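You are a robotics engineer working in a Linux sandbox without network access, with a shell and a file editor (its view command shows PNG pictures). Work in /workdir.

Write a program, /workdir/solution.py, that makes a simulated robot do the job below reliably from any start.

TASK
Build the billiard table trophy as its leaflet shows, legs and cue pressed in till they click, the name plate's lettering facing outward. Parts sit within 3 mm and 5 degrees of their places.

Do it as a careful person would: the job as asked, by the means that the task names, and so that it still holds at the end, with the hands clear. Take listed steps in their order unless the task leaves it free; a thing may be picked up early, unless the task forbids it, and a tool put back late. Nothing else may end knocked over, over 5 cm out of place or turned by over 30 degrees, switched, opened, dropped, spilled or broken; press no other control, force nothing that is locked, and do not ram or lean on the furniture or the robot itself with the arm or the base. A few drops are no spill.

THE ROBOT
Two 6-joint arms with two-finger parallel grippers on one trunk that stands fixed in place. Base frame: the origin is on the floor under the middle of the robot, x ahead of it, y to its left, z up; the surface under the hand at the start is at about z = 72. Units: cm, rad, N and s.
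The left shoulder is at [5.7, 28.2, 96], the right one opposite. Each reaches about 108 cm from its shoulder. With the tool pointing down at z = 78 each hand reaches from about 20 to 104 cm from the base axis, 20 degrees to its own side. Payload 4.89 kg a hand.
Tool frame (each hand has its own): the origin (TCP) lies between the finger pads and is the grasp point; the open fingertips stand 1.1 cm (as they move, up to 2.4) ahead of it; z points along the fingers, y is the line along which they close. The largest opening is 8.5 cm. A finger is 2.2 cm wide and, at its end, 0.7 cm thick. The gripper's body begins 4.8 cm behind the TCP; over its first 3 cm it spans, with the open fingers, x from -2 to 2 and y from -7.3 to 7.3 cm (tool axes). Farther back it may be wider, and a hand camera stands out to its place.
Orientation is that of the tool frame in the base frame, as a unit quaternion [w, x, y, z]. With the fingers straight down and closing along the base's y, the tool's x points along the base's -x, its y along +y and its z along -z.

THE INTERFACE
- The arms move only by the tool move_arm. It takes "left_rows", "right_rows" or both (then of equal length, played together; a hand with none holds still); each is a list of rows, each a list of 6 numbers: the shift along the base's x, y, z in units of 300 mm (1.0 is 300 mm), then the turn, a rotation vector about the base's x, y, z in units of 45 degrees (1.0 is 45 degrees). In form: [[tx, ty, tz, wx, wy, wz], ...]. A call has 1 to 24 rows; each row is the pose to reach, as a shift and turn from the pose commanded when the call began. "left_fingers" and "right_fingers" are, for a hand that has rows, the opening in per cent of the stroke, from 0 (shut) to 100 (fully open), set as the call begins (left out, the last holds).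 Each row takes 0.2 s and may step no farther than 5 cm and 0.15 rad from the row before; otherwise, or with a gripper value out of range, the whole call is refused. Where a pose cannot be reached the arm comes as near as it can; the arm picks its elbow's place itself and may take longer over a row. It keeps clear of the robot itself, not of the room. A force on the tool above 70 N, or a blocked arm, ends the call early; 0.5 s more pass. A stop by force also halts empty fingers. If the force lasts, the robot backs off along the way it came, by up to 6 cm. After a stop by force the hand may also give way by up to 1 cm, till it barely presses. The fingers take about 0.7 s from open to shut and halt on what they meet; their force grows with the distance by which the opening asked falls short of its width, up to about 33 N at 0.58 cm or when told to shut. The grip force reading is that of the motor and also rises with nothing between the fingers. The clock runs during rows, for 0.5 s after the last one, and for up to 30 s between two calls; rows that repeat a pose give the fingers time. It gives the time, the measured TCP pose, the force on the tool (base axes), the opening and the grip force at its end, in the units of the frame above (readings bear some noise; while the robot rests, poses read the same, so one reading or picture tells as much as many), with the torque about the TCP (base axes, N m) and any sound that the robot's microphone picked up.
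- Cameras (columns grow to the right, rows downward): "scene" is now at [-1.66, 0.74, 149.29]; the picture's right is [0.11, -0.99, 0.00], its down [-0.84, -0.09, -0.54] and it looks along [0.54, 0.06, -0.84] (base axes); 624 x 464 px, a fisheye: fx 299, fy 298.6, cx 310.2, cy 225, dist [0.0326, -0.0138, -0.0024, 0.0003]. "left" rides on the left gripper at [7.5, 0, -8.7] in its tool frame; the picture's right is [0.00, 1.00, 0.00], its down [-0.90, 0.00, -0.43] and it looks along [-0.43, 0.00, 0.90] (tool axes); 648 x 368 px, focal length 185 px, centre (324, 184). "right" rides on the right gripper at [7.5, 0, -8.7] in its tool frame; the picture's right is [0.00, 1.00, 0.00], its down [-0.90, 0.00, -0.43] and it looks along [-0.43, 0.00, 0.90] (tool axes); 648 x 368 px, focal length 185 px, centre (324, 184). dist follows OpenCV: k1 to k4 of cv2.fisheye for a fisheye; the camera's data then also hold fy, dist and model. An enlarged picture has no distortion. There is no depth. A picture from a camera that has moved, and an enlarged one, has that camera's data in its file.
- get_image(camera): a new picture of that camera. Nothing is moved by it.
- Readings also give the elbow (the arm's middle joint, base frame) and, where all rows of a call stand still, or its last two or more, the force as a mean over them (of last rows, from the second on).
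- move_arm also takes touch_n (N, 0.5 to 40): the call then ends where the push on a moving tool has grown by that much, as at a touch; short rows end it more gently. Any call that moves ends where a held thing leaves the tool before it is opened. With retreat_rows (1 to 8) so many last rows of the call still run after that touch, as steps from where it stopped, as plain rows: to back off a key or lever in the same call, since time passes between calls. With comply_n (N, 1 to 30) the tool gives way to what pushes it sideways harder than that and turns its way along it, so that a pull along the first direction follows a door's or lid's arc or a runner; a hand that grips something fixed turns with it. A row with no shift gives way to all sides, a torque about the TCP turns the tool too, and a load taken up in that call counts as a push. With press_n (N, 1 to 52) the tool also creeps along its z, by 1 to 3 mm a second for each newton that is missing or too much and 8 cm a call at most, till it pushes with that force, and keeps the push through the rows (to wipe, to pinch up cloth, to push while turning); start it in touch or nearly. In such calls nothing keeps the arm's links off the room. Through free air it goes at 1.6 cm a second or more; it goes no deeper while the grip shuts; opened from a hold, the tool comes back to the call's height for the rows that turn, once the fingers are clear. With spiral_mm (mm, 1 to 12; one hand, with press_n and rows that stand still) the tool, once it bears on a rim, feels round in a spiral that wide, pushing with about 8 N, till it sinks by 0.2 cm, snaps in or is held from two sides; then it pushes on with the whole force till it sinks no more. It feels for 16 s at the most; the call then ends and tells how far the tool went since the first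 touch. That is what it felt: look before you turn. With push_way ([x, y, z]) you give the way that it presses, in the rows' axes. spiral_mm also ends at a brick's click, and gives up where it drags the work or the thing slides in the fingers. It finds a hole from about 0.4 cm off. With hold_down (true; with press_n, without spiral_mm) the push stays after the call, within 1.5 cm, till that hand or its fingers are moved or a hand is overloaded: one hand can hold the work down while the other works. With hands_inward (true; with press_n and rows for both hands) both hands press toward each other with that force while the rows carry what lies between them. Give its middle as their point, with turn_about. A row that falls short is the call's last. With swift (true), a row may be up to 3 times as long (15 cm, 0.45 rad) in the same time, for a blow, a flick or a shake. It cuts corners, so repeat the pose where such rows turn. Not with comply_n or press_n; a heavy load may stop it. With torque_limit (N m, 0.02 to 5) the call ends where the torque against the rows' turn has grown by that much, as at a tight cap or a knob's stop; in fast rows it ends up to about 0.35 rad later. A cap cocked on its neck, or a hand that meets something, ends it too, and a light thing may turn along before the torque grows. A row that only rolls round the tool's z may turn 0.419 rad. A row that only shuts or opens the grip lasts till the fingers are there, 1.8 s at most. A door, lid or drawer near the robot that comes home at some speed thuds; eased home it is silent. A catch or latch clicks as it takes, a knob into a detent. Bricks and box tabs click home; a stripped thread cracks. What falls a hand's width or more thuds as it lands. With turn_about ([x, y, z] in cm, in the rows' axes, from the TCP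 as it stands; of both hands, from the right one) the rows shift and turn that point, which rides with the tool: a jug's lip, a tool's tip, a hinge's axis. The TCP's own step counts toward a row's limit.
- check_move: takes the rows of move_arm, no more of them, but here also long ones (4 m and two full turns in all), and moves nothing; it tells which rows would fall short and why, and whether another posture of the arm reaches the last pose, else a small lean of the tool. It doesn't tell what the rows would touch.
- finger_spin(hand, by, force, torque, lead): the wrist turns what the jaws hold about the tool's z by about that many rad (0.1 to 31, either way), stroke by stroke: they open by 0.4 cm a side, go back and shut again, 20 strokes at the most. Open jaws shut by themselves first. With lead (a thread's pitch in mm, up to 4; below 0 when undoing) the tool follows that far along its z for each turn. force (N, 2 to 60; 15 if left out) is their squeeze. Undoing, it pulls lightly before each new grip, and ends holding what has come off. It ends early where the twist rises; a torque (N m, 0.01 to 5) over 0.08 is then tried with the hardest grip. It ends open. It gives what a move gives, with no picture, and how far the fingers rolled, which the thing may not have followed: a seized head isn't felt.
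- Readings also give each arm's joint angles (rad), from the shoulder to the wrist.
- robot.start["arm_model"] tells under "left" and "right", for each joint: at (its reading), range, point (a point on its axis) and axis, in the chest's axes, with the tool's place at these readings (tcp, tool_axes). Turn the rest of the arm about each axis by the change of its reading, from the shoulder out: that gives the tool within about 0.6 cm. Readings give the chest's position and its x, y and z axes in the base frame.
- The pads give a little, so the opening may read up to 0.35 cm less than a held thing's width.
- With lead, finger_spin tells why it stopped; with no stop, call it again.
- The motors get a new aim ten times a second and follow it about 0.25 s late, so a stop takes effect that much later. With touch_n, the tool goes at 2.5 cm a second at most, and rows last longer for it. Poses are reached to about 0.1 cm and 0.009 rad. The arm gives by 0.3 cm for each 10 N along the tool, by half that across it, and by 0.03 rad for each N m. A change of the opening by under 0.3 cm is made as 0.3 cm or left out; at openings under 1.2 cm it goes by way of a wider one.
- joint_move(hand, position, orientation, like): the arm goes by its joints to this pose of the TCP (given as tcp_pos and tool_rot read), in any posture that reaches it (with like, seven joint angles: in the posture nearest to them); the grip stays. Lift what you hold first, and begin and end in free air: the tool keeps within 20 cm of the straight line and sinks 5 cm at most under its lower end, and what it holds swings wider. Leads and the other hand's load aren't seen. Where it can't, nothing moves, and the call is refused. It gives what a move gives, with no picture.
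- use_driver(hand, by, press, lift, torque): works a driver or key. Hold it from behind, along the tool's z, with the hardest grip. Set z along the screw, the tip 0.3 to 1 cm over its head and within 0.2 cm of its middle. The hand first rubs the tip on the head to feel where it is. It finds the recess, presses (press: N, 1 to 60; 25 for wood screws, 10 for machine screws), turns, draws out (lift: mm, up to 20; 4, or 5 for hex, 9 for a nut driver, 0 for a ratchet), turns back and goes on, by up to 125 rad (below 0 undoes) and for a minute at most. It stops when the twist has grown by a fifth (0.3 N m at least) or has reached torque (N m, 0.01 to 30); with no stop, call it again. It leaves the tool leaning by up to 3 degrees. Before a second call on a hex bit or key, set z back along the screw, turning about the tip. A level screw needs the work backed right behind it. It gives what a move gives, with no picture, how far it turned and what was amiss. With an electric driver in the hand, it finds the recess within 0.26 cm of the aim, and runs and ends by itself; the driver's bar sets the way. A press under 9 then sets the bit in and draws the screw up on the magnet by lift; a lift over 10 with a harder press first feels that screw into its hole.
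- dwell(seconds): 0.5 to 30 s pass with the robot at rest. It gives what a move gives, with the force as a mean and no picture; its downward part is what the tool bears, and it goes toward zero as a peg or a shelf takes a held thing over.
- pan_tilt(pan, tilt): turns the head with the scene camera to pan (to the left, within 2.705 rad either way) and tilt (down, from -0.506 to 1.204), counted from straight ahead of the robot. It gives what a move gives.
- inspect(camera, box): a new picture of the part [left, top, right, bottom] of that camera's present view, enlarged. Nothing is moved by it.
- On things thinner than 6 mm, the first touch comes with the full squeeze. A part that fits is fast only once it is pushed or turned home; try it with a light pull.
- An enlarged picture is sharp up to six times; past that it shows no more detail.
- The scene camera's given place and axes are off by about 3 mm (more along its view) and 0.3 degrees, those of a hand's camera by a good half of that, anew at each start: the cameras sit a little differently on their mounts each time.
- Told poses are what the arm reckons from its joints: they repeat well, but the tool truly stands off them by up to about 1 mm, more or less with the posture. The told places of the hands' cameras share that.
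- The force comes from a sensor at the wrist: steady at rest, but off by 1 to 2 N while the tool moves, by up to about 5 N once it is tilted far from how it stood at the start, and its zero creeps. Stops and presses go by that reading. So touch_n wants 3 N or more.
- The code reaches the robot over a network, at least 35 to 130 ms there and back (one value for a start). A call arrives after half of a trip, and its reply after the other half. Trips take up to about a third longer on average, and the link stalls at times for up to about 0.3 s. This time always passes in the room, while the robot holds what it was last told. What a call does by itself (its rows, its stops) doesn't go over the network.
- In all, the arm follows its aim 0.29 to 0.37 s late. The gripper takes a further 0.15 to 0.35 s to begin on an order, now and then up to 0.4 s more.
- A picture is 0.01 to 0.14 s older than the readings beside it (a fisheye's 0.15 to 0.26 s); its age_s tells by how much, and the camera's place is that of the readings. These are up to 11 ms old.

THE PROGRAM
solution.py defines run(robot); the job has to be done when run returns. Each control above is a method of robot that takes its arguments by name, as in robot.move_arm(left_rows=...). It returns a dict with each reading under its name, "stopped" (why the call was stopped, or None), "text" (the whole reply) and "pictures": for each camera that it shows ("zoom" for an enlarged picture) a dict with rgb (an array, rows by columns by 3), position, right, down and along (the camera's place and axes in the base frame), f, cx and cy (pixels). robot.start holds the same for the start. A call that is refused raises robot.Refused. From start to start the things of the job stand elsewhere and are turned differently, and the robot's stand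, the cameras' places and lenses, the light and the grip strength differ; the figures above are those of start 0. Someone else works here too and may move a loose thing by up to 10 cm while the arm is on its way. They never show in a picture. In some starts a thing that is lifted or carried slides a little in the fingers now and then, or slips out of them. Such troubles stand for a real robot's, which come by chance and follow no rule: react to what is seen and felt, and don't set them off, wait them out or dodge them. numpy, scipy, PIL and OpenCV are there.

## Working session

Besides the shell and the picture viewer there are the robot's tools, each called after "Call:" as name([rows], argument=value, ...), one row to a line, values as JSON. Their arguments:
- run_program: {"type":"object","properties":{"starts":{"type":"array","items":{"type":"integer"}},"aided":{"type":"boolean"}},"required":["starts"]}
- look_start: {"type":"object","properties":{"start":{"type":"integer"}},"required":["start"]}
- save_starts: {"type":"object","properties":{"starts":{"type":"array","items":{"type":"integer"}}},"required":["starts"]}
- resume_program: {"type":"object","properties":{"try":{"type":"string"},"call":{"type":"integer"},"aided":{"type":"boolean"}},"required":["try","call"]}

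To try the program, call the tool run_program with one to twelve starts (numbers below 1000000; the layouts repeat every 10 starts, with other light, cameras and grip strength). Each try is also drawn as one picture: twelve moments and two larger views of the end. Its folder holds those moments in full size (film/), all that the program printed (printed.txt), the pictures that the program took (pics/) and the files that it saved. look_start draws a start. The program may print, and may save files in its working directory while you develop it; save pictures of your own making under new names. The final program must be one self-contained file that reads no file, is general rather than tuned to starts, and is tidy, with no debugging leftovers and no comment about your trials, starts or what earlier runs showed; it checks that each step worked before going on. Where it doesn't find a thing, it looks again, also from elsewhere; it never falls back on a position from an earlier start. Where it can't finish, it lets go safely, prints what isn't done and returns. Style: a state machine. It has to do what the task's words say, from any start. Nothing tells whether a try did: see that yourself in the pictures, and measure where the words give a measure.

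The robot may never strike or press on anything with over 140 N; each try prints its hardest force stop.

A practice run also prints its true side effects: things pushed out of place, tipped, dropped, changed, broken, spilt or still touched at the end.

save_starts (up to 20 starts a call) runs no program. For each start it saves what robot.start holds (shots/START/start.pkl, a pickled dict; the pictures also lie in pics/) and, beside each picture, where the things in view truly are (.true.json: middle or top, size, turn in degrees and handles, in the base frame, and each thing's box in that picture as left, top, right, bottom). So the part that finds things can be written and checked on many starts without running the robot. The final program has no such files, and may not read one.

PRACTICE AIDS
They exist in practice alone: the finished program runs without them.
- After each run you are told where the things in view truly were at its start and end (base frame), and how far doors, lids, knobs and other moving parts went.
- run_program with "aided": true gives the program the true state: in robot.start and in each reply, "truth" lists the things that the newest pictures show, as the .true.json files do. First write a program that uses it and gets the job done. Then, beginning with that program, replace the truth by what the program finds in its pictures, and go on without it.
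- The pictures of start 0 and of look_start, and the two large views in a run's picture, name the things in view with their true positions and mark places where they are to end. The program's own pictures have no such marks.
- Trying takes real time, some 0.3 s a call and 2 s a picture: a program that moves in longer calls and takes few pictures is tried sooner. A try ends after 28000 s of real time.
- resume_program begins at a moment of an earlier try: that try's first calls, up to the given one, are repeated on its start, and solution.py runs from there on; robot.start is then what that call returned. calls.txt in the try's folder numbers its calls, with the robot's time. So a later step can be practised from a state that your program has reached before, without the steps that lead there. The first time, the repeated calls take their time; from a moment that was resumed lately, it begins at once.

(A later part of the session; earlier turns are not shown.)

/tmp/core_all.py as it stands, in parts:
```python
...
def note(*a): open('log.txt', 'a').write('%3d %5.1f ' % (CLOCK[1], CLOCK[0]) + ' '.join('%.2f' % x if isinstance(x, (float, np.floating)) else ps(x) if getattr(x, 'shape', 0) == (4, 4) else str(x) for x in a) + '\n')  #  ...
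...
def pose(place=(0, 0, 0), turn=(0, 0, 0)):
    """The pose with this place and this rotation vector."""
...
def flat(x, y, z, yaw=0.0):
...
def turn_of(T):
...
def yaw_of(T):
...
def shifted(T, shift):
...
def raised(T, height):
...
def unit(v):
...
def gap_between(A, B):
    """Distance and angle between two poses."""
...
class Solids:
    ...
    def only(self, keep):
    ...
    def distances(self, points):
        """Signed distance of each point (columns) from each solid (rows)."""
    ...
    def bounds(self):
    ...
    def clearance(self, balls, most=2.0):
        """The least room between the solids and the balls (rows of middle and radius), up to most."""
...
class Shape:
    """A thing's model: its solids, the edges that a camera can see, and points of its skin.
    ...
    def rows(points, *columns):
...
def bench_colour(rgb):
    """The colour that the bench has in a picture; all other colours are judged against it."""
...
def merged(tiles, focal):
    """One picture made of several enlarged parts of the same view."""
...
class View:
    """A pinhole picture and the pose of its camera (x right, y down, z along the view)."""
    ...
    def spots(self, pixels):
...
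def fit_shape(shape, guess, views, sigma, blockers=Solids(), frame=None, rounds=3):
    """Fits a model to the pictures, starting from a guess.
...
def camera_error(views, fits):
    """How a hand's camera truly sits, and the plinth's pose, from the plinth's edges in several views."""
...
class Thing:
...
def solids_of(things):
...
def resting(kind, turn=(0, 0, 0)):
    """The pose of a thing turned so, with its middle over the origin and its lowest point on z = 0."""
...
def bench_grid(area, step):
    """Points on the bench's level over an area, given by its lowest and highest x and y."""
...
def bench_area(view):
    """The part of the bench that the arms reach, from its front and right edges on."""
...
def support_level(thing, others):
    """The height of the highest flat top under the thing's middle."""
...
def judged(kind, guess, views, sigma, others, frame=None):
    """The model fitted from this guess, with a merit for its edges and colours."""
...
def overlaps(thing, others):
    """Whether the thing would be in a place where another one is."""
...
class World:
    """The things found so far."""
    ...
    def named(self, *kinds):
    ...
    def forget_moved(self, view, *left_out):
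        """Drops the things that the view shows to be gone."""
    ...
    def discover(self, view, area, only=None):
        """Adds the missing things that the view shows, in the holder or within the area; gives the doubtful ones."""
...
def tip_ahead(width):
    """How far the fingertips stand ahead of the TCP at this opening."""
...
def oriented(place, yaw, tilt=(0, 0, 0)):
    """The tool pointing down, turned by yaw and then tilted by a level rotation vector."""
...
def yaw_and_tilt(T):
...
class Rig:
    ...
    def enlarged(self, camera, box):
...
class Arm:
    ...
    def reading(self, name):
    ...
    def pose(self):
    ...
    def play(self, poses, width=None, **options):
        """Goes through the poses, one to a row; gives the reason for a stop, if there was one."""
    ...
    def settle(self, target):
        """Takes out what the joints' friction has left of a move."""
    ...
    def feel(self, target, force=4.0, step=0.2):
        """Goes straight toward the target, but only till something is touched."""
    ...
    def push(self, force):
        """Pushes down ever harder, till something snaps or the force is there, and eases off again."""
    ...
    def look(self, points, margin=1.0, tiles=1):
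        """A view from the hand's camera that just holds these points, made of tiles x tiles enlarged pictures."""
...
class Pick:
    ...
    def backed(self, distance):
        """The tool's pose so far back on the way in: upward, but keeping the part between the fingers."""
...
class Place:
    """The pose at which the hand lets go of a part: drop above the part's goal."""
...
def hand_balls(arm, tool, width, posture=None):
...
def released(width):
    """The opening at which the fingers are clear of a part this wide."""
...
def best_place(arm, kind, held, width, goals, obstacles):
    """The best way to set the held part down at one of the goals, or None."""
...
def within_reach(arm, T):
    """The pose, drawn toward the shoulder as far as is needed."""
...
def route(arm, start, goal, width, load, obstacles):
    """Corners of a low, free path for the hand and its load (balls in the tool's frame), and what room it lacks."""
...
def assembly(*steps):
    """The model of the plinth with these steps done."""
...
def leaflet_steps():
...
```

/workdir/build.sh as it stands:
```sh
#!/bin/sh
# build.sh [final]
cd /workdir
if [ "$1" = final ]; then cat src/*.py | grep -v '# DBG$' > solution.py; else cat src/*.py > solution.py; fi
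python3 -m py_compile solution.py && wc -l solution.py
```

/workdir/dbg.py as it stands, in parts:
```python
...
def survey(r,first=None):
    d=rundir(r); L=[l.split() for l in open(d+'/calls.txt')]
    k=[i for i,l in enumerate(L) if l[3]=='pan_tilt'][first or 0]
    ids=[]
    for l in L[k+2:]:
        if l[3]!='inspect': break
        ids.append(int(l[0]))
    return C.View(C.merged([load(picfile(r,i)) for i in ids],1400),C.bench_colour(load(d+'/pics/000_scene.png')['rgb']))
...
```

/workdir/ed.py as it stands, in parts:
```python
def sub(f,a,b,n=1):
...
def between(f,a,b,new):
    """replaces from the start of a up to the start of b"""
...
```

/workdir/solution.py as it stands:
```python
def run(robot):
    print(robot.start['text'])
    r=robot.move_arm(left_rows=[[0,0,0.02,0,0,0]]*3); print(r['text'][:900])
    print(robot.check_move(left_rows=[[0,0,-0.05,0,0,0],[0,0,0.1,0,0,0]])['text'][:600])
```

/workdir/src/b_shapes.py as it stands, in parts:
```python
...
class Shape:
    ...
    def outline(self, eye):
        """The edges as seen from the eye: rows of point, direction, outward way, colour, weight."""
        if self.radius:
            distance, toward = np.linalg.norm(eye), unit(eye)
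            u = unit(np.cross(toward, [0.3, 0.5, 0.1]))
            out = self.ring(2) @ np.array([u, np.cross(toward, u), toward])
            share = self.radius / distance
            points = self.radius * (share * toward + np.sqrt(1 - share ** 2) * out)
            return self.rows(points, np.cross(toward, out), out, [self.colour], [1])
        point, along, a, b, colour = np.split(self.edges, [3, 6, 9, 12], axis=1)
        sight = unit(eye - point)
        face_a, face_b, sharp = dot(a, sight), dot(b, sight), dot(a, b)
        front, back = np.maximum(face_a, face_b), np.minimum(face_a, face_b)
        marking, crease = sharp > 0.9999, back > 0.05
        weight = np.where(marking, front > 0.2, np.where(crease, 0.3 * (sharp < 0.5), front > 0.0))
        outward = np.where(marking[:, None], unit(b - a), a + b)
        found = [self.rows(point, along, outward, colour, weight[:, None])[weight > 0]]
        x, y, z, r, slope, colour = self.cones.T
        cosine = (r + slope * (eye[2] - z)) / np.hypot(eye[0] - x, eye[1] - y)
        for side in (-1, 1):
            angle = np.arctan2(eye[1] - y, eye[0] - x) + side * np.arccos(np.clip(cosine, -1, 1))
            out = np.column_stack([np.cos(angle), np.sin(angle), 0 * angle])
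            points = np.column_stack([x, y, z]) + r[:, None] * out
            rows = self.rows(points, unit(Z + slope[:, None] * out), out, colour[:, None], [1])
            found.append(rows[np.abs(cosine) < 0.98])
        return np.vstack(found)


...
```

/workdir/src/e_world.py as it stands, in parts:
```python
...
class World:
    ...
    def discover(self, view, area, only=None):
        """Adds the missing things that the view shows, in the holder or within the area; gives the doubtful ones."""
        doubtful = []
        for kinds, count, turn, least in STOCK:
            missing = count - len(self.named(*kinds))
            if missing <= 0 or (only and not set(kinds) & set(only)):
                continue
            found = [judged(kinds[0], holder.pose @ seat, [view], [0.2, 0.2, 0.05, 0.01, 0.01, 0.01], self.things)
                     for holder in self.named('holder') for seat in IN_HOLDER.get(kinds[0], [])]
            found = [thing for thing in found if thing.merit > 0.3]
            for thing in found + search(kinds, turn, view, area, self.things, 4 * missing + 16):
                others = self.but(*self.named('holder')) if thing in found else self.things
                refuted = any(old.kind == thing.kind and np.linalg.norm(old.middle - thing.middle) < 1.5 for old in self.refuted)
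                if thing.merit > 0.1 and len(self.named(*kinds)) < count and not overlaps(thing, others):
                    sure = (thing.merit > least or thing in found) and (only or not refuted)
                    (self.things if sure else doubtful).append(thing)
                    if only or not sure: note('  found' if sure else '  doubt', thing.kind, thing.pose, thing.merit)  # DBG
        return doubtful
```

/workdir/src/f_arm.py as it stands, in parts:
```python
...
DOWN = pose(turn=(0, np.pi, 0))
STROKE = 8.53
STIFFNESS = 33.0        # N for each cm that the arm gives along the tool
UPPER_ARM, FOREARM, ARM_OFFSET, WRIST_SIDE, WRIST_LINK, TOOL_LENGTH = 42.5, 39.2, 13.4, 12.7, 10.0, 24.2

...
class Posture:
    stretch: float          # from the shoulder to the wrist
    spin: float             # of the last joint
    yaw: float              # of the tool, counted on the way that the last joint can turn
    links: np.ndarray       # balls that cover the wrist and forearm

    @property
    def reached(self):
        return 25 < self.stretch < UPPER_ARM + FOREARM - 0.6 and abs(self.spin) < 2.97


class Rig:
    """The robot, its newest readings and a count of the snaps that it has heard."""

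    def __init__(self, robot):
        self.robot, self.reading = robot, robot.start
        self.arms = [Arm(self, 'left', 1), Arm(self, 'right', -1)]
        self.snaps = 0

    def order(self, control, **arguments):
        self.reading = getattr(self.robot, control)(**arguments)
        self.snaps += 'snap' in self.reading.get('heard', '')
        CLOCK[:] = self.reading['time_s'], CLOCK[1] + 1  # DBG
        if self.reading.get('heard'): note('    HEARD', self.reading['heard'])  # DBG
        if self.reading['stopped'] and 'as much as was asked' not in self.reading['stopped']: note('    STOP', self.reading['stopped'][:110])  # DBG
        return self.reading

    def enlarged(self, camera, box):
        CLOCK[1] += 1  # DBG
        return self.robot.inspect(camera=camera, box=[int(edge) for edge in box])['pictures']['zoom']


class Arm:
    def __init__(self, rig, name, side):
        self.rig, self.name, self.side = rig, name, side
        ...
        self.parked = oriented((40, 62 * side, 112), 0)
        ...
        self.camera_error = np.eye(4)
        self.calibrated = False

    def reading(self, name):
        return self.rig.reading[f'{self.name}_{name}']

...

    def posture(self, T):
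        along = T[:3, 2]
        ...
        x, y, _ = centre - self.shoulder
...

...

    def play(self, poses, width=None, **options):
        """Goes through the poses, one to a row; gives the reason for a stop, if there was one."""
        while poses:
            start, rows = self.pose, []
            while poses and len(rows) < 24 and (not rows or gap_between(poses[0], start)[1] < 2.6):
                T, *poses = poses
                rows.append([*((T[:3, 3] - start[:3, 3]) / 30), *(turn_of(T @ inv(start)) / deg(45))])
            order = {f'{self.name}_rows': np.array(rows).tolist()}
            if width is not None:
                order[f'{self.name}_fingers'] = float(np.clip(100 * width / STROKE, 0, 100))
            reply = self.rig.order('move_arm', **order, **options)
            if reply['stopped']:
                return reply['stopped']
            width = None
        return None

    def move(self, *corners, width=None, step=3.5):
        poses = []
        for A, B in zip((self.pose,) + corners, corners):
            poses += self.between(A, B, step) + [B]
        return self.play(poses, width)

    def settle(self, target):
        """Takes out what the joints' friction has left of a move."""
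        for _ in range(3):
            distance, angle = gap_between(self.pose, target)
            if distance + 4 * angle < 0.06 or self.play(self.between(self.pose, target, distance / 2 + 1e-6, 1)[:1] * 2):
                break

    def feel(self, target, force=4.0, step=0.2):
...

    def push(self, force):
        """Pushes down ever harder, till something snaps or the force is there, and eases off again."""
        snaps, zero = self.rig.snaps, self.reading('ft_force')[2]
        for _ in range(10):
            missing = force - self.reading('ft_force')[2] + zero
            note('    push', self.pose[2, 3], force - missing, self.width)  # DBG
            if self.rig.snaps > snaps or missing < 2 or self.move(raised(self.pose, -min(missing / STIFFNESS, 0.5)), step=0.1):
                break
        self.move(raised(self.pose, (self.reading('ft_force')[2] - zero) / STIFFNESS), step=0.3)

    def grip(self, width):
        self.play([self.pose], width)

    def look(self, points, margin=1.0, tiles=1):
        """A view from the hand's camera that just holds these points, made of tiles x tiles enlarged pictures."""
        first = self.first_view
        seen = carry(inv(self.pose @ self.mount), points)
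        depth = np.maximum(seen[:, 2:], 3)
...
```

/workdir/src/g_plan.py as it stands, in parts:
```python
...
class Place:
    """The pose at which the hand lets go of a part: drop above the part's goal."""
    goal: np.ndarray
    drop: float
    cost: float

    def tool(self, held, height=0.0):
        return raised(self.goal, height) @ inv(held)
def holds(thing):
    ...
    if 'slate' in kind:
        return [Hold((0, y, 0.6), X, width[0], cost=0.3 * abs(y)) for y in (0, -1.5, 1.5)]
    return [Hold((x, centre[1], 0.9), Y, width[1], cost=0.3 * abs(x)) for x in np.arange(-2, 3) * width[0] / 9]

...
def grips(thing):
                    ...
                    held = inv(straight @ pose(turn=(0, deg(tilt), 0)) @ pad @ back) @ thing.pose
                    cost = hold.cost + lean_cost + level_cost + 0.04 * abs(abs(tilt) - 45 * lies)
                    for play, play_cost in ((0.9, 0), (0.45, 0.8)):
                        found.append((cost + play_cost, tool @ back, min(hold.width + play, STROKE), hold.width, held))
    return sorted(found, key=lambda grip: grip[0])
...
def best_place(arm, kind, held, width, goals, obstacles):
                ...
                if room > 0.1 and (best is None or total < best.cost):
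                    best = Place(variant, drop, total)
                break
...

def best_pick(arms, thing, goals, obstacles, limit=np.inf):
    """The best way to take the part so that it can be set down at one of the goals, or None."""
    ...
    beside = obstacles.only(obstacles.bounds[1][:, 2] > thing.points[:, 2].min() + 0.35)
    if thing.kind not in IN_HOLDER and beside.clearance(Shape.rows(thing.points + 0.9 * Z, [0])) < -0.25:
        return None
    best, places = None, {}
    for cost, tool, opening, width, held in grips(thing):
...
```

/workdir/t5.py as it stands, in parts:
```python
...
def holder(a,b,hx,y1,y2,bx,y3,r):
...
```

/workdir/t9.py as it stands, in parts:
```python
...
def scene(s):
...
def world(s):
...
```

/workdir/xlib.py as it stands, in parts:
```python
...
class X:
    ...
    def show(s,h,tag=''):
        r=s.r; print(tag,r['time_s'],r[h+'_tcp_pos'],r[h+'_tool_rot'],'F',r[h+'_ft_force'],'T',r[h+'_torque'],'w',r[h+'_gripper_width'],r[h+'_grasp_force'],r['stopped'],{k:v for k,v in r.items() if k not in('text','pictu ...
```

View /tmp/m.png

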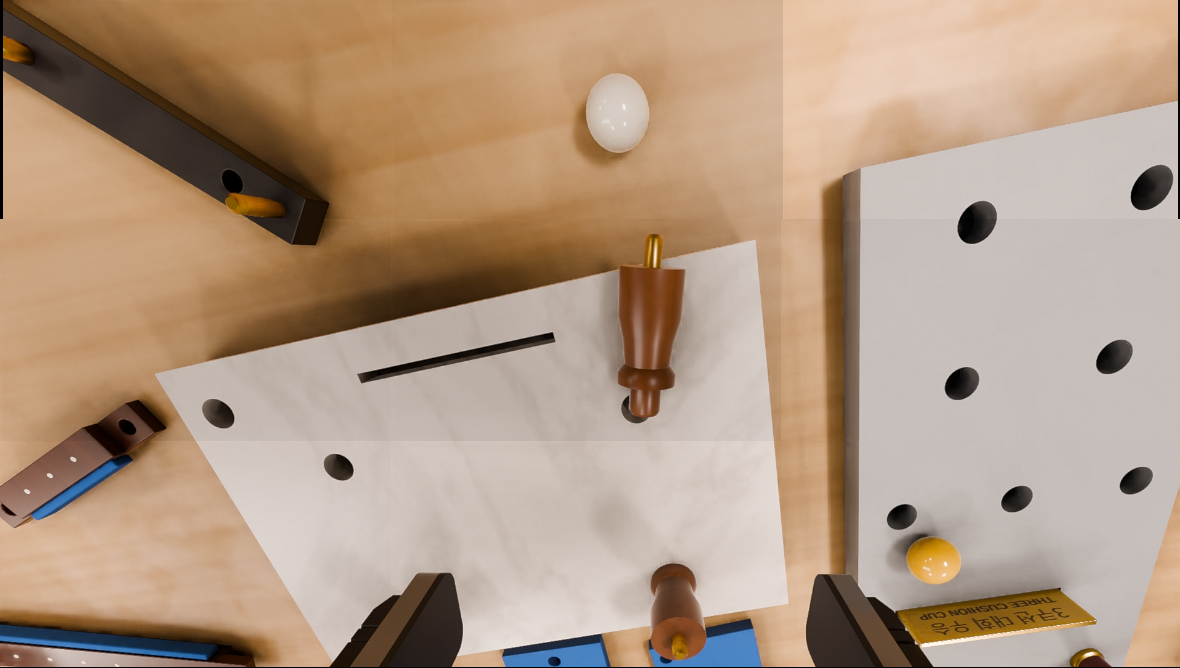

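```bash
cd /workdir; cat > /tmp/e1.py <<'E'
from ed import *
sub('b', "np.hypot(eye[0] - x, eye[1] - y)\n", "(np.hypot(eye[0] - x, eye[1] - y) + 1e-9)\n")
sub('e', "if only or not sure: note(", "if only or not (sure or 'nut' in kinds): note(")

sub('f', '''class Rig:''', '''class Interrupted(Exception):
    """A move did not go as planned: the arm met something, or its part left the fingers."""


class Rig:''')
sub('f', '''        self.snaps = 0
''', '''        self.snaps = 0
        self.mover = self.arms[0]           # the arm that was moved last
''')
sub('f', '''        self.calibrated = False
''', '''        self.calibrated = False
        self.loaded = False                 # it is meant to hold a part
        self.last_hold = None               # where it was last known to do so
''')
sub('f', '''    def posture(self, T):''', '''    @property
    def holding(self):
        return self.width > 0.2 and self.reading('grasp_force') > 8

    def posture(self, T):''')
between('f', '''    def play(self, poses''', '''    def settle(self''', '''    def play(self, poses, width=None, **options):
        """Goes through the poses, one to a row; gives the reason for a stop, if there was one."""
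        self.rig.mover = self
        while poses:
            start = self.pose
            shifts = np.array([T[:3, 3] - start[:3, 3] for T in poses[:24]])
            turns = np.array([turn_of(T @ inv(start)) for T in poses[:24]])
            count = 1 + np.argmax(np.append(np.linalg.norm(np.diff(turns, axis=0), axis=1) > 0.146, True))
            order, poses = {f'{self.name}_rows': np.hstack([shifts / 30, turns / deg(45)])[:count].tolist()}, poses[count:]
            if width is not None:
                order[f'{self.name}_fingers'] = float(np.clip(100 * width / STROKE, 0, 100))
            stop = self.rig.order('move_arm', **order, **options)['stopped']
            if self.loaded and (not self.holding or 'left the tool' in (stop or '')):
                self.last_hold = start
                raise Interrupted('it moved in the fingers')
            if stop:
                return stop
            width = None
        return None

    def move(self, *corners, width=None, step=3.5):
        """Goes through free air."""
        poses = []
        for A, B in zip((self.pose,) + corners, corners):
            poses += self.between(A, B, step) + [B]
        if self.play(poses, width):
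            raise Interrupted('the arm was stopped on its way')

''')
between('f', '''    def push(self''', '''    def look(self''', '''    def push(self, force):
        """Pushes down ever harder, till something snaps or the force is there, and eases off again."""
        snaps, zero = self.rig.snaps, self.reading('ft_force')[2]
        for _ in range(10):
            missing = force - self.reading('ft_force')[2] + zero
            note('    push', self.pose[2, 3], force - missing, self.width)  # DBG
            deeper = raised(self.pose, -min(missing / STIFFNESS, 0.5))
            if self.rig.snaps > snaps or missing < 2 or self.play(self.between(self.pose, deeper, 0.1) + [deeper]):
                break
        self.move(raised(self.pose, (self.reading('ft_force')[2] - zero) / STIFFNESS), step=0.3)
        return self.rig.snaps > snaps

    def grip(self, width=None):
        """Sets the fingers with the arm at rest; with no width, it just takes new readings."""
        self.play([self.pose], width)

''')

sub('g', '''    goal: np.ndarray
    drop: float
    cost: float
''', '''    goal: np.ndarray
    drop: float
    cost: float
    held: np.ndarray            # the part's pose in the hand that this was planned for
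''')
sub('g', "Place(variant, drop, total)", "Place(variant, drop, total, held)")
sub('g', "cost=0.3 * abs(y))", "cost=0.5 * abs(y))")
sub('g', "cost=0.3 * abs(x))", "cost=0.5 * abs(x))")
sub('g', '''+ 0.04 * abs(abs(tilt) - 45 * lies)
''', '''+ 0.04 * abs(abs(tilt) - 45 * lies)
                    cost += 3 * (thing.kind == 'leg' and abs(unit(carry(inv(held), CAMERA) - thing.shape.middle)[2]) > 0.89)
''')
sub('f', "STROKE = 8.53\n", "STROKE = 8.53\nCAMERA = (7.5, 0, -8.7)\n")
sub('g', '''    if thing.kind not in IN_HOLDER and beside.clearance(Shape.rows(thing.points + 0.9 * Z, [0])) < -0.25:
        return None
''', '')
sub('g', '''def best_pick(''', '''def covered(thing, others):
    """Whether one of the others lies on the thing."""
    solids = solids_of(others)
    solids = solids.only(solids.bounds[1][:, 2] > thing.points[:, 2].min() + 0.35)
    return thing.kind not in IN_HOLDER and solids.clearance(Shape.rows(thing.points + 0.9 * Z, [0])) < -0.25


def best_pick(''')
E
python3 /tmp/e1.py
cat > src/i_build.py <<'E'
# ---------------------------------------------------------------------------- the job

class State(Enum):
    SURVEY = auto()         # find the things with the head's camera
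    CALIBRATE = auto()      # measure how the hands' cameras sit
    CHOOSE = auto()         # plan the next part's grip, or clear the way for it
    SEARCH = auto()         # look for a missing part with a hand's camera
    APPROACH = auto()       # measure the part from close by
    GRASP = auto()
    CARRY = auto()
    ALIGN = auto()          # measure the held part against the work
    INSERT = auto()
    RELEASE = auto()
    PRESS = auto()
    CHECK = auto()          # measure the part in its place
    SET_ASIDE = auto()      # lay the held part on a spare place
    RECOVER = auto()        # after a slip or a knock
    REVIEW = auto()         # look over the whole trophy
    DONE = auto()


HEAD_AIM = (0.08, 0.82)
SURVEY_TILES = [(90, 60, 470, 440)] + [(u, v, u + 124, v + 124) for v in (240, 128) for u in (126, 354, 240)]
MOST_FAILURES = 12
GRIP_STORIES = [
    # how far a held part may have moved along and about the tool's axes, and how much that is favoured
    ([0.05, 0.1, 0.05, 0.015, 0.008, 0.015], 1.15),
    ([0.5, 0.1, 0.5, 0.015, 0.01, 0.015], 1.07),
    ([0.7, 0.1, 0.7, 0.03, 0.15, 0.03], 1.0),
]
TRIES = [(0, 0), (0, 0), (1, 0), (-1, 0), (2, 0), (-2, 0), (0, 1), (0, -1), (3, 0), (-3, 0)]


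def change_between(A, B):
    """How far two poses differ, as the shift of a point some way out."""
    return np.dot(gap_between(A, B), [1, 8])


class Builder:
    """The state machine: each state is a method that does its work and names the next state."""

    def __init__(self, robot):
        self.rig, self.world, self.steps = Rig(robot), World(), leaflet_steps()
        self.scene_error = np.eye(4)
        self.scene = self.arm = self.part = self.pick = self.place = None
        self.spots = []                     # where to look for a missing part
        self.aside = False                  # the part is taken only to get it out of the way
        self.tries = 0

    def run(self):
        state = State.SURVEY
        while state is not State.DONE:
            note('==', state.name, self.step.name if self.step and state is State.CHOOSE else '')  # DBG
            if state is State.CHOOSE and self.plinth.exact: pickle.dump(dict(area=self.world.area, things=[(t.kind, t.pose, t.merit, t.exact) for t in self.world.things], parts=[self.world.things.index(s.part) if s.part else None for s in self.steps], errors=[a.camera_error for a in self.rig.arms], scene=self.scene_error, bench=self.bench, views=[a.first_view.bench for a in self.rig.arms]), open('state%d.pkl' % CLOCK[1], 'wb'))  # DBG
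            try:
                state = getattr(self, state.name.lower())()
            except (Interrupted, self.rig.robot.Refused) as trouble:
                state = self.failed(trouble, State.RECOVER)
        self.finish()

    # ---- what is known

    @property
    def step(self):
        return next((step for step in self.steps if step.part is None), None)

    @property
    def plinth(self):
        return self.world.named('plinth')[0]

    @property
    def work(self):
        return self.world.named('plinth') + [step.part for step in self.steps if step.part]

    @property
    def goal(self):
        return self.plinth.pose @ self.step.seat

    def loose(self, *kinds):
        kinds = kinds or {step.kind for step in self.steps}
        return [thing for thing in self.world.named(*kinds) if thing not in self.work]

    def failed(self, why, state):
        """Counts a failure, and names the state that deals with it, or the way out after too many."""
        step = self.step or self.steps[-1]
        print(f'{step.name}: {why}')
        note('!!', why)  # DBG
        step.failures += 1
        if step.failures <= MOST_FAILURES:
            return state
        loaded = self.arm is not None and self.arm.loaded and self.arm.holding
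        return State.SET_ASIDE if loaded and step.failures <= MOST_FAILURES + 2 else State.DONE

    def missed(self, thing, why):
        """Strikes out a thing that is not where it should be, and has it searched for round there."""
        self.world.things.remove(thing)
        self.spots = [thing.middle]
        return self.failed(why, State.SEARCH)

    # ---- measuring

    def move_work(self, T):
        if self.place:
            self.place.goal = T @ inv(self.plinth.pose) @ self.place.goal
        self.plinth.pose = T
        for step in self.steps:
            if step.part:
                step.part.pose = T @ step.seat

    def measure_work(self, views):
        shape = assembly(*[step for step in self.steps if step.part])
        guess = flat(*self.plinth.pose[:2, 3], BENCH_Z, yaw_of(self.plinth.pose))
        for slack in (0.3, 1.5):
            sigma = [slack, slack, 0.08, 0.003, 0.003, slack / 20]
            fit = fit_shape(shape, guess, views, sigma, solids_of(self.world.but(*self.work)))
            note('  work q', fit.quality, 'moved', (inv(self.plinth.pose) @ fit.pose))  # DBG
            if fit.quality > 0.6:
                self.move_work(fit.pose)
                return True
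        return False

    def measure_held(self):
        """Brings the held part's pose in the hand up to date; gives the view if it showed the part."""
        arm, part, others = self.arm, self.part, self.world.but(self.part)
        part.pose = arm.pose @ self.pick.held
        frame = arm.pose @ pose((0, 0, tip_ahead(arm.width) - 0.6))
        view = arm.look(part.points, 1.5)
        fits = [judged(part.kind, part.pose, [view], sigma, others, frame) for sigma, _ in GRIP_STORIES]
        found = fits[np.argmax([fit.merit * favour for fit, (_, favour) in zip(fits, GRIP_STORIES)])]
        note('  held', fits.index(found), np.array([f.merit for f in fits]), inv(frame) @ found.pose @ inv(part.pose) @ frame)  # DBG
        if found.merit < 0.5:
            wide = arm.look(part.points, 4.5)
            guesses = [frame @ pose(turn=(0, swing, 0)) @ inv(frame) @ part.pose for swing in deg(np.arange(-56, 57, 14))]
            fits = [judged(part.kind, guess, [wide], [0.8, 0.15, 0.8, 0.07, 0.1, 0.07], others, frame) for guess in guesses]
            best = max(fits, key=lambda fit: fit.merit * (not overlaps(fit, others)))
            note('  wide', np.array([f.merit for f in fits]), inv(frame) @ best.pose @ inv(part.pose) @ frame)  # DBG
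            if best.merit > 1.2 * found.merit and change_between(best.pose, found.pose) > 0.5:
                view = arm.look(best.points, 1.5)
                found = judged(part.kind, best.pose, [view], [0.3, 0.1, 0.3, 0.03, 0.05, 0.03], others, frame)
                note('  held again', found.merit, inv(frame) @ found.pose @ inv(part.pose) @ frame)  # DBG
        if found.merit < 0.3:
            arm.grip()
            return None
        part.pose, self.pick.held = found.pose, inv(arm.pose) @ found.pose
        return view

    def gauge(self):
        """Measures the held part and, from the same place, the work."""
        view = self.measure_held()
        return view is not None and self.measure_work([self.arm.look(np.vstack([self.part.points, self.plinth.points]), 0.5), view])

    # ---- ways through the air

    def travel(self, arm, goal, width=None):
        """Takes the hand to the goal, the other one having made room."""
        for other in self.rig.arms:
            if other is not arm and gap_between(other.pose, other.parked)[0] > 2:
                self.follow(other, other.parked)
        self.follow(arm, goal, width)

    def follow(self, arm, goal, width=None):
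        points = carry(self.pick.held, self.part.shape.points[::3]) if arm.loaded else np.zeros((0, 3))
        load = np.column_stack([points, 0.12 * np.linalg.norm(points, axis=1)])
        obstacles = self.world.obstacles(self.part if arm.loaded else None)
        corners, lack = route(arm, arm.pose, goal, max(arm.width, width or 0), load, obstacles)
        if lack > 0.5: note('  route', len(corners), 'top', max(c[2, 3] for c in corners), 'lack', lack, goal)  # DBG
        arm.move(*corners, width=width, step=3.5 if not arm.loaded else 1.5 if self.part.kind in BALLS else 2.5)

    def lookout(self, arm, tool, width):
        """The tool's pose, raised till the hand is well clear."""
        obstacles = self.world.obstacles()
        for height in range(25):
            T = within_reach(arm, raised(tool, height))
            if obstacles.clearance(hand_balls(arm, T, width)) > 1.2:
                break
        return T

    def view_from_above(self, arm, spot, height, spin=0, tilt=0):
        """Takes the open hand to where its camera looks down on the spot."""
        yaw = deg(spin) - arm.posture(oriented(spot, 0)).spin
        tool = oriented(spot, yaw) @ pose(turn=(0, deg(tilt), 0)) @ pose((-2, 0, -height))
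        self.travel(arm, self.lookout(arm, tool, STROKE), STROKE)

    def let_go(self):
        """Opens the fingers just enough, and draws them up clear of the part."""
        arm, part = self.arm, self.part
        arm.loaded = part.exact = False
        arm.grip(released(arm.width))
        arm.move(raised(arm.pose, max(4.5, part.points[:, 2].max() - arm.pose[2, 3] + 3.5)), step=0.6)

    # ---- planning

    def cheapest(self, parts, goals, arms=None, *left_out):
        """The best pick of any of the parts, for the goals or, with none given, for a spare place."""
        best = None
        for part in parts:
            if not covered(part, self.world.but(part, *self.work, *left_out)):
                best = best_pick(arms or self.rig.arms, part, goals or self.spare_places(part),
                                 self.world.obstacles(part, *left_out), best.cost if best else np.inf) or best
        return best

    def clearing(self, parts):
        """A pick that frees one of the parts or its place: of a loose thing in the way, or of the part itself."""
        for part in parts:
            points = np.vstack([part.points, Thing(part.kind, self.goal).points])
            others = [other for other in self.loose() if other is not part and other.kind not in ('cue', 'plate')]
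            for other in sorted(others, key=lambda other: other.solids.distances(points).min())[:4]:
                pick = self.cheapest([part], [self.goal], None, other) and self.cheapest([other], None)
                if pick:
                    return pick
        return self.cheapest(parts, None)

    def spare_places(self, thing):
        """Poses in which the thing can wait: a ball in a hole of the holder, all else on a free part of the bench."""
        others = solids_of(self.world.but(thing, *self.world.named('holder')))
        seats = [holder.pose @ seat for holder in self.world.named('holder') for seat in IN_HOLDER[BALLS[0]]]
        seats = [seat for seat in seats if thing.kind in BALLS and others.distances(seat[None, :3, 3]).min() > 2.5]
        places = bench_grid([self.world.area[0] + 12, (80, 45)], 4.0).reshape(-1, 3)
        room = solids_of(self.world.but(thing)).distances(places + Z).min(0)
        fitness = np.minimum(room, thing.shape.size + 7) - 0.04 * np.linalg.norm(places - thing.middle, axis=1)
        rest = resting(thing.kind, LYING if thing.kind in TURNED else UPRIGHT)
        return seats or [flat(*places[fitness.argmax()], yaw) @ rest for yaw in np.arange(8) * deg(45)]

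    def aim(self, height):
        """The tool's pose that has the part so far above its place, or beside it after a failed try."""
        tool = self.place.tool(self.pick.held, height)
        across = unit(tool[:3, 1] * [1, 1, 0])
        return shifted(tool, self.step.play * np.dot(TRIES[self.tries], [np.cross(Z, across), across]))

    def height_left(self):
        """How far the held part is above where it is let go."""
        return self.step.misfit(self.arm.pose @ self.pick.held, self.place.goal)[:, 2].max() - self.place.drop

    # ---- the states

    def survey(self):
        for arm in self.rig.arms:
            if self.world.things:
                self.follow(arm, arm.parked)
            else:
                arm.move(raised(arm.pose, arm.parked[2, 3] - arm.pose[2, 3]), arm.parked)
        self.rig.order('pan_tilt', pan=HEAD_AIM[0], tilt=HEAD_AIM[1])
        self.rig.order('dwell', seconds=0.5)
        tiles = [self.rig.enlarged('scene', box) for box in SURVEY_TILES]
        self.scene = View(merged(tiles, 1400), self.rig.bench, self.scene_error)
        if not self.world.things:
            self.world.area = bench_area(self.scene)
        self.world.forget_moved(self.scene, *self.work)
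        known = list(self.world.things)  # DBG
        doubtful = self.world.discover(self.scene, self.world.area)
        note('  ', ' '.join('%s(%.0f %.0f %.0f)%.0f' % (t.kind[:2] + t.kind[-1], *t.middle, 100 * t.merit) for t in self.world.but(*known)))  # DBG
        KEEP[0] = 1  # DBG
        sweep = bench_grid([self.world.area[0] + 10, (98, 58)], 22).reshape(-1, 3)
        self.spots = [thing.middle for thing in doubtful if self.step and thing.kind == self.step.kind][:4] + list(sweep)
        if not self.world.named('plinth'):
            return self.failed('the plinth is not to be seen', State.SURVEY)
        return State.CHOOSE if all(arm.calibrated for arm in self.rig.arms) else State.CALIBRATE

    def calibrate(self):
        before = self.plinth.middle
        for arm in self.rig.arms:
            views, fits = [], []
            for height, spin, tilt in ((13, -110, 0), (11, 0, 0), (9, 0, -25), (13, 110, 0)):
                self.view_from_above(arm, self.plinth.middle, height, spin, tilt)
                view = arm.look(self.plinth.points)
                fit = fit_shape(SHAPES['plinth'], self.plinth.pose, [view], [0.6, 0.6, 0.3, 0.006, 0.006, 0.02],
                                solids_of(self.world.but(self.plinth)))
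                if fit.quality > 0.4:
                    views.append(view)
                    fits.append(fit)
            if len(fits) < 3 or max(gap_between(fit.pose, fits[-1].pose)[0] for fit in fits) > 1.2:
                self.world.things.remove(self.plinth)
                return self.failed('the plinth has moved', State.SURVEY)
            arm.camera_error, self.plinth.pose = camera_error(views, fits)
            arm.calibrated = self.plinth.exact = True
            note('  camera', arm.name, arm.camera_error, self.plinth.pose, np.array([f.quality for f in fits]))  # DBG
        shift = pose((self.plinth.middle - before) * [1, 1, 0])
        self.scene_error = inv(self.scene.told) @ shift @ self.scene.camera
        for thing in self.world.but(self.plinth):
            thing.pose = shift @ thing.pose
        return State.CHOOSE

    def choose(self):
        if self.step is None:
            return State.REVIEW
        if self.step.failures > MOST_FAILURES:
            return State.DONE
        parts = self.loose(self.step.kind)
        parts = [part for part in parts if support_level(part, [self.plinth]) > BENCH_Z] or parts
        if not parts:
            return State.SEARCH if self.spots else self.failed('not found', State.SURVEY)
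        pick = self.cheapest(parts, [self.goal])
        self.pick, self.aside = pick or self.clearing(parts), pick is None
        if self.pick is None:
            self.spots = [part.middle for part in parts]
            return self.failed('no free grip', State.SEARCH)
        self.arm, self.part, self.place = self.pick.arm, self.pick.thing, None
        note('  pick', self.arm.name, self.part.kind, self.pick.tool, 'cost', self.pick.cost)  # DBG
        return self.failed(f'the {self.part.kind} has to be moved first', State.APPROACH) if self.aside else State.APPROACH

    def search(self):
        step, spot = self.step, self.spots.pop(0) * [1, 1, 0] + BENCH_Z * Z
        self.arm = min(self.rig.arms, key=lambda arm: np.linalg.norm(arm.shoulder - spot))
        self.view_from_above(self.arm, spot, 14)
        area = spot[:2] + [[-13], [13]]
        view = self.arm.look(bench_grid(area, 13).reshape(-1, 3), tiles=3)
        KEEP[0] = 0  # DBG
        seated = judged(step.kind, self.goal, [view], [0.3, 0.3, 0.5, 0.05, 0.05, 0.03], self.world.things)
        known = len(self.loose(step.kind))
        if seated.merit > 0.45 and not overlaps(seated, self.world.but(*self.work)):
            KEEP[0] = 1  # DBG
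            self.world.things.append(seated)
            self.part, self.tries = seated, 0
            return State.CHECK
        self.world.discover(view, area, {step.kind for step in self.steps if step.part is None})
        KEEP[0] = 1  # DBG
        return State.CHOOSE if self.spots or len(self.loose(step.kind)) > known else State.SURVEY

    def approach(self):
        pick, arm, part = self.pick, self.arm, self.part
        self.travel(arm, self.lookout(arm, pick.backed(6), pick.opening), pick.opening)
        views = [arm.look(part.points, 1.5), arm.look(part.points, 8)]
        for other in [part] + self.world.but(part, *self.work):
            if other.solids.distances(part.points).min() < 6 and other.shape.size < 16:
                sigma = np.array([0.5, 0.5, 0.25, 0.02, 0.02, 0.6 / other.shape.size])
                found = judged(other.kind, other.pose, views[:1] if other is part else views, sigma, self.world.but(other))
                if other is part or found.merit < 0.35: note('  near', other.kind, found.pose, 'merit', found.merit, 'seen', found.seen, 'moved', found.middle - other.middle)  # DBG
                if found.merit > 0.35:
                    other.pose, other.exact = found.pose, True
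                elif other is part:
                    self.world.refuted.append(part)
                    return self.missed(part, 'not where it was')
        self.pick = self.cheapest([part], None if self.aside else [self.goal], [arm])
        if self.pick is None:
            return self.failed('no free grip from here', State.CHOOSE)
        note('  pick', self.pick.tool, 'cost', self.pick.cost, 'open', self.pick.opening)  # DBG
        return State.GRASP

    def grasp(self):
        pick, arm = self.pick, self.arm
        self.travel(arm, pick.backed(4.5), pick.opening)
        if not arm.feel(pick.backed(1.5), step=0.4):
            arm.settle(pick.backed(1.5))
            arm.feel(pick.tool)
        if gap_between(arm.pose, pick.tool)[0] < 0.3:
            arm.grip(0)
            note('  down', inv(pick.tool) @ arm.pose, 'width', arm.width, pick.width, arm.reading('grasp_force'), arm.reading('ft_force'))  # DBG
            if arm.holding and abs(arm.width + 0.1 - pick.width) < 0.4:
                pick.held = shifted(pick.held, -(inv(pick.tool) @ arm.pose)[:3, 3] * [1, 0, 1])
                self.spots, self.tries, self.step.snapped, arm.loaded = [], 0, False, True
                arm.move(raised(arm.pose, 2.7), step=0.5)
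                return State.SET_ASIDE if self.aside else State.CARRY
            arm.grip(pick.opening)
        note('  short', inv(pick.tool) @ arm.pose)  # DBG
        arm.move(pick.backed(2), pick.backed(4.5), step=1.0)
        return self.failed('no grip', State.APPROACH)

    def carry(self):
        pick, arm, part = self.pick, self.arm, self.part
        if self.measure_held() is None:
            return self.failed('not to be made out in the hand', State.SET_ASIDE)
        self.place = best_place(arm, part.kind, pick.held, arm.width, [self.goal], self.world.obstacles(part))
        if self.place is None:
            return self.failed('cannot be put in as it is held', State.SET_ASIDE)
        note('  place', self.place.tool(pick.held), 'drop', self.place.drop, 'cost', self.place.cost)  # DBG
        self.travel(arm, self.place.tool(pick.held, self.step.entry + 2.5))
        return State.ALIGN

    def align(self):
        arm, height = self.arm, self.step.entry + 0.5
        for _ in range(3):
            before = self.aim(height)
            if not self.gauge():
                return self.failed('not to be made out over the work', State.SET_ASIDE)
            if change_between(self.place.held, self.pick.held) > 1.2:
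                return self.failed('it has slid in the fingers', State.CARRY)
            target = self.aim(height)
            arm.move(raised(target, max(0, arm.pose[2, 3] - target[2, 3])), step=0.5)
            if not arm.feel(target, step=0.4):
                arm.settle(target)
            note('  aligned', self.step.misfit(arm.pose @ self.pick.held, self.place.goal).ravel())  # DBG
            if change_between(before, target) < 0.4:
                break
        return State.INSERT

    def insert(self):
        arm, step = self.arm, self.step
        wanted = 0.45 if step.kind in TURNED else 0.15
        for force in (4.0, 9.0):
            arm.feel(self.aim(self.place.drop or -0.25), force)
            note('  insert', force, 'left', self.height_left(), step.misfit(arm.pose @ self.pick.held, self.place.goal).ravel(), arm.reading('ft_force'))  # DBG
            if self.height_left() < wanted:
                break
        self.gauge()
        note('  gauged', step.misfit(arm.pose @ self.pick.held, self.place.goal).ravel())  # DBG
        if self.height_left() < wanted + 0.1:
            if step.kind == 'cue':
                step.snapped = arm.push(52)
            return State.RELEASE
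        arm.move(raised(arm.pose, max(0.8, step.entry + 0.8 - self.height_left())), step=0.3)
        self.tries += 1
        return State.ALIGN if self.tries < len(TRIES) else self.failed('does not go in', State.SET_ASIDE)

    def release(self):
        self.part.pose, self.tries = self.place.goal, 0
        self.let_go()
        return State.CHECK

    def press(self):
        arm, step, part = self.arm, self.step, self.part
        if part.kind == 'leg':
            width, point = 1.2, LEG_SHOULDER * Z
        elif part.kind == 'cue':
            width, point = 2.0, (part.shape.high[2] - 4.8 - tip_ahead(2.0)) * Z
        else:
            mark = step.marks[step.misfit(part.pose, self.goal)[:, 2].argmax()]
            width, point = 0.0, (0.7 * mark[0], 0.7 * mark[1], BEAM_TOP if part.kind == 'beam' else part.shape.high[2])
        spot, obstacles = carry(part.pose, point) + tip_ahead(width) * Z, self.world.obstacles(part)
        tools = [oriented(spot, yaw) for yaw in np.arange(12) * deg(30)]
        tool = max(tools, key=lambda T: obstacles.clearance(hand_balls(arm, T, width)) - 0.2 * abs(arm.posture(T).spin))
        above = raised(tool, part.points[:, 2].max() + tip_ahead(width) + 1.5 - tool[2, 3])
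        self.travel(arm, above, width)
        arm.settle(above)
        arm.feel(raised(tool, -0.5))
        if abs(arm.pose[2, 3] - tool[2, 3]) < 0.6:
            step.snapped = arm.push(52 if part.kind in TURNED else 14)
        arm.move(above, step=1.0)
        self.tries += 1
        return State.CHECK

    def check(self):
        step, part, arm = self.step, self.part, self.arm
        arm.move(self.lookout(arm, raised(arm.pose, 1.5), STROKE), width=STROKE)
        for slack in (1, 2.5):
            views = [arm.look(part.points, 1.5), arm.look(np.vstack([part.points, self.plinth.points]), 0.5)]
            self.measure_work(views)
            found = judged(part.kind, self.goal, views[:1], slack * np.array([0.2, 0.2, 0.25, 0.03, 0.03, 0.02]), self.world.but(part))
            misfit = step.misfit(found.pose, self.goal)
            note('  placed', inv(self.goal) @ found.pose, 'merit', found.merit, misfit.ravel())  # DBG
            if found.merit > 0.35 or slack > 1:
                break
            self.view_from_above(arm, found.middle, 7, 0, -20)
        if found.merit < 0.3:
            return self.missed(part, 'not in its place')
        part.pose, part.exact = found.pose, True
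        beside, high = np.linalg.norm(misfit[:, :2], axis=1).max(), np.abs(misfit[:, 2]).max()
        if step.snapped or (part.kind not in TURNED and max(beside, high) < 0.2):
            part.pose, step.part = self.goal, part
            return State.CHOOSE
        if beside < 0.4 and high < step.entry and self.tries < 3 and part.kind not in BALLS:
            return State.PRESS
        return self.failed('sits badly', State.CHOOSE)

    def set_aside(self):
        arm, part, held = self.arm, self.part, self.pick.held
        goals = self.spare_places(part)
        place = best_place(arm, part.kind, held, arm.width, goals, self.world.obstacles(part))
        if place:
            tool = place.tool(held)
        else:
            tool = oriented(goals[0][:3, 3], yaw_and_tilt(arm.pose)[0])
            tool = raised(tool, BENCH_Z - Thing(part.kind, tool @ held).points[:, 2].min())
        self.travel(arm, raised(tool, 3))
        arm.feel(raised(tool, -1.0), step=0.3)
        part.pose = arm.pose @ held
        self.let_go()
        self.world.things.remove(part)
        self.spots = [part.middle]
        return State.SEARCH

    def recover(self):
        arm = self.rig.mover
        self.rig.order('dwell', seconds=1.0)
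        dropped, arm.loaded = arm.loaded and not arm.holding, arm.loaded and arm.holding
        arm.feel(within_reach(arm, raised(arm.pose, 2.5)), 15, 0.5)
        if dropped:
            self.part.pose = arm.pose @ self.pick.held
            state = self.missed(self.part, 'slipped out of the fingers')
            self.spots += [arm.last_hold[:3, 3]] * int(gap_between(arm.last_hold, arm.pose)[0] > 12)
            return state
        if self.arm is not None and self.arm.loaded:
            return State.SET_ASIDE if self.aside else State.CARRY
        return State.SURVEY

    def review(self):
        self.view_from_above(self.arm, self.plinth.middle + 8 * Z, 10, 0, -15)
        view = self.arm.look(np.vstack([thing.points for thing in self.work]), tiles=2)
        self.measure_work([view])
        for step in self.steps:
            part = step.part
            found = judged(part.kind, part.pose, [view], [0.1, 0.1, 0.1, 0.01, 0.01, 0.01], self.world.but(part))
            note('  review', step.name, found.merit, found.seen, step.misfit(found.pose, part.pose).ravel())  # DBG
            if found.seen > 0.5 and found.merit < 0.15:
                step.part = None
                return self.missed(part, 'no longer in its place')
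        return State.DONE

    def finish(self):
        """Sets down what is still held, takes the hands clear and tells what is left undone."""
        for arm in self.rig.arms:
            try:
                if arm.loaded:
                    arm.loaded = False
                    arm.feel(raised(arm.pose, BENCH_Z - arm.pose[2, 3]), step=0.4)
                    self.let_go()
                self.follow(arm, arm.parked)
            except (Interrupted, self.rig.robot.Refused) as trouble:
                print(f'The {arm.name} hand is not parked: {trouble}')
        missing = [step.name for step in self.steps if step.part is None]
        print('Not done: ' + ', '.join(missing) if missing else 'The trophy is built.')


def run(robot):
    Builder(robot).run()
E
python3 - <<'E'
from ed import *
sub('f', "        self.snaps = 0\n", "        self.bench = bench_colour(robot.start['pictures']['scene']['rgb'])\n        self.snaps = 0\n")
sub('i', "bench=self.bench,", "bench=self.rig.bench,")
E
./build.sh
```

```text
1970 solution.py
```

```bash
cd /workdir; cat runs/011*/printed.txt | cut -c1-700 | head -20
```

```text
time_s: 392.0
left_tcp_pos: [67.94, 16.72, 80.07]
left_tool_rot: [-0.358, 0.122, 0.925, 0.042]
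left_ft_force: [1.2, -0.9, 7.6]
left_torque: [-0.04, 0.08, 0.08]
left_gripper_width: 2.29
left_grasp_force: 33.0
left_joint angles: [0.199, 1.068, 0.0, 0.81, 1.138, 1.604, -0.052]
left_elbow: [42.39, 34.0, 116.51]
right_tcp_pos: [40.07, -62.04, 111.97]
right_tool_rot: [-0.003, -0.001, 1.0, 0.0]
right_ft_force: [-0.4, -0.2, -0.2]
right_torque: [0.02, -0.07, 0.0]
right_gripper_width: 8.53
right_grasp_force: 0.0
right_joint angles: [-0.874, -0.283, 0.0, 1.869, 1.583, 1.576, -0.876]
right_elbow: [-1.09, -32.42, 136.81]
left joints allow a turn about the tool's z of: [2.967, -2.967]
chest position: [-0.01, 0.0, 96.0]
chest axes: [[1.0, 0.0, 0.0001], [0.0, 1.0, 0.0001], [-0.0001, -0.0001, 1.0]]
```

Call:
run_program(starts=[3])

```text
start 3: the program ran to its end; ended at 1057 s after 804 calls; force stops 0; side effects: none; picture: runs/012_start3/film.png
truly, at the start (base frame, cm): marble trophy plinth middle [68.2, 4.7, 73.3], turned -90.0 degrees; pinned trophy beam middle [64.1, -19.3, 73.9], turned -75.0 degrees; end slate middle [85.3, 12.5, 72.4], turned -91.0 degrees; short cushion rail middle [84.2, -16.9, 72.7], turned 69.0 degrees; long cushion rail middle [71.4, -19.7, 72.7], turned -93.0 degrees; pinned trophy beam middle [45.4, -8.2, 73.9], turned 62.0 degrees; end slate middle [83.6, -5.5, 72.4], turned 177.0 degrees; short cushion rail middle [85.3, -26.6, 72.7], turned -154.0 degrees; long cushion rail middle [75.9, -19.5, 72.7], turned -90.0 degrees; middle slate middle [85.0, 4.7, 72.4], turned -90.0 degrees; white trophy ball middle [90.4, 13.7, 74.0], turned 67.0 degrees; red trophy ball middle [86.0, 11.5, 74.0], turned -140.0 degrees; yellow trophy ball middle [79.5, 37.1, 73.1], turned 178.0 degrees; brass name plate middle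 [80.1, 25.0, 74.3], turned -90.0 degrees; turned trophy leg middle [54.8, 21.2, 73.1], turned -180.0 degrees; turned trophy leg middle [56.3, 6.0, 73.1], turned -53.0 degrees
truly, at the end (base frame, cm): marble trophy plinth middle [68.2, 4.7, 73.3], turned -90.0 degrees; pinned trophy beam middle [74.0, 4.7, 80.5], turned -90.0 degrees; end slate middle [69.6, -1.3, 80.6], turned -90.0 degrees; short cushion rail middle [69.6, -3.3, 81.8], turned -90.0 degrees; long cushion rail middle [73.8, 4.8, 81.8], turned -90.0 degrees; pinned trophy beam middle [65.2, 4.7, 80.5], turned -90.0 degrees; end slate middle [69.6, 10.7, 80.6], turned 90.0 degrees; short cushion rail middle [69.6, 12.8, 81.8], turned 90.0 degrees; long cushion rail middle [65.4, 4.7, 81.8], turned 90.0 degrees; middle slate middle [69.6, 4.7, 80.6], turned -90.0 degrees; white trophy ball middle [71.0, 9.7, 81.9], turned -142.0 degrees; red trophy ball middle [74.4, 26.2, 74.6], turned -50.0 degrees; yellow trophy ball middle [79.5, 37.1, 73.1], turned 178.0 degrees; brass name plate middle [80.2, 25.0, 74.3], turned -90.0 degrees; turned trophy leg middle [74.0, 11.3, 76.5], turned -6.0 degrees; turned trophy leg middle [65.2, 11.3, 76.5], turned -179.0 degrees
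rear left leg: not where it was
right slate: the red ball has to be moved first
right slate: the white ball has to be moved first
red ball: no free grip
red ball: no free grip
red ball: no free grip
red ball: no free grip
red ball: no free grip
red ball: no free grip
red ball: no free grip
red ball: no free grip
red ball: no free grip
red ball: no free grip
red ball: no free grip
red ball: no free grip
red ball: no free grip
Not done: red ball, yellow ball, cue, name plate
```

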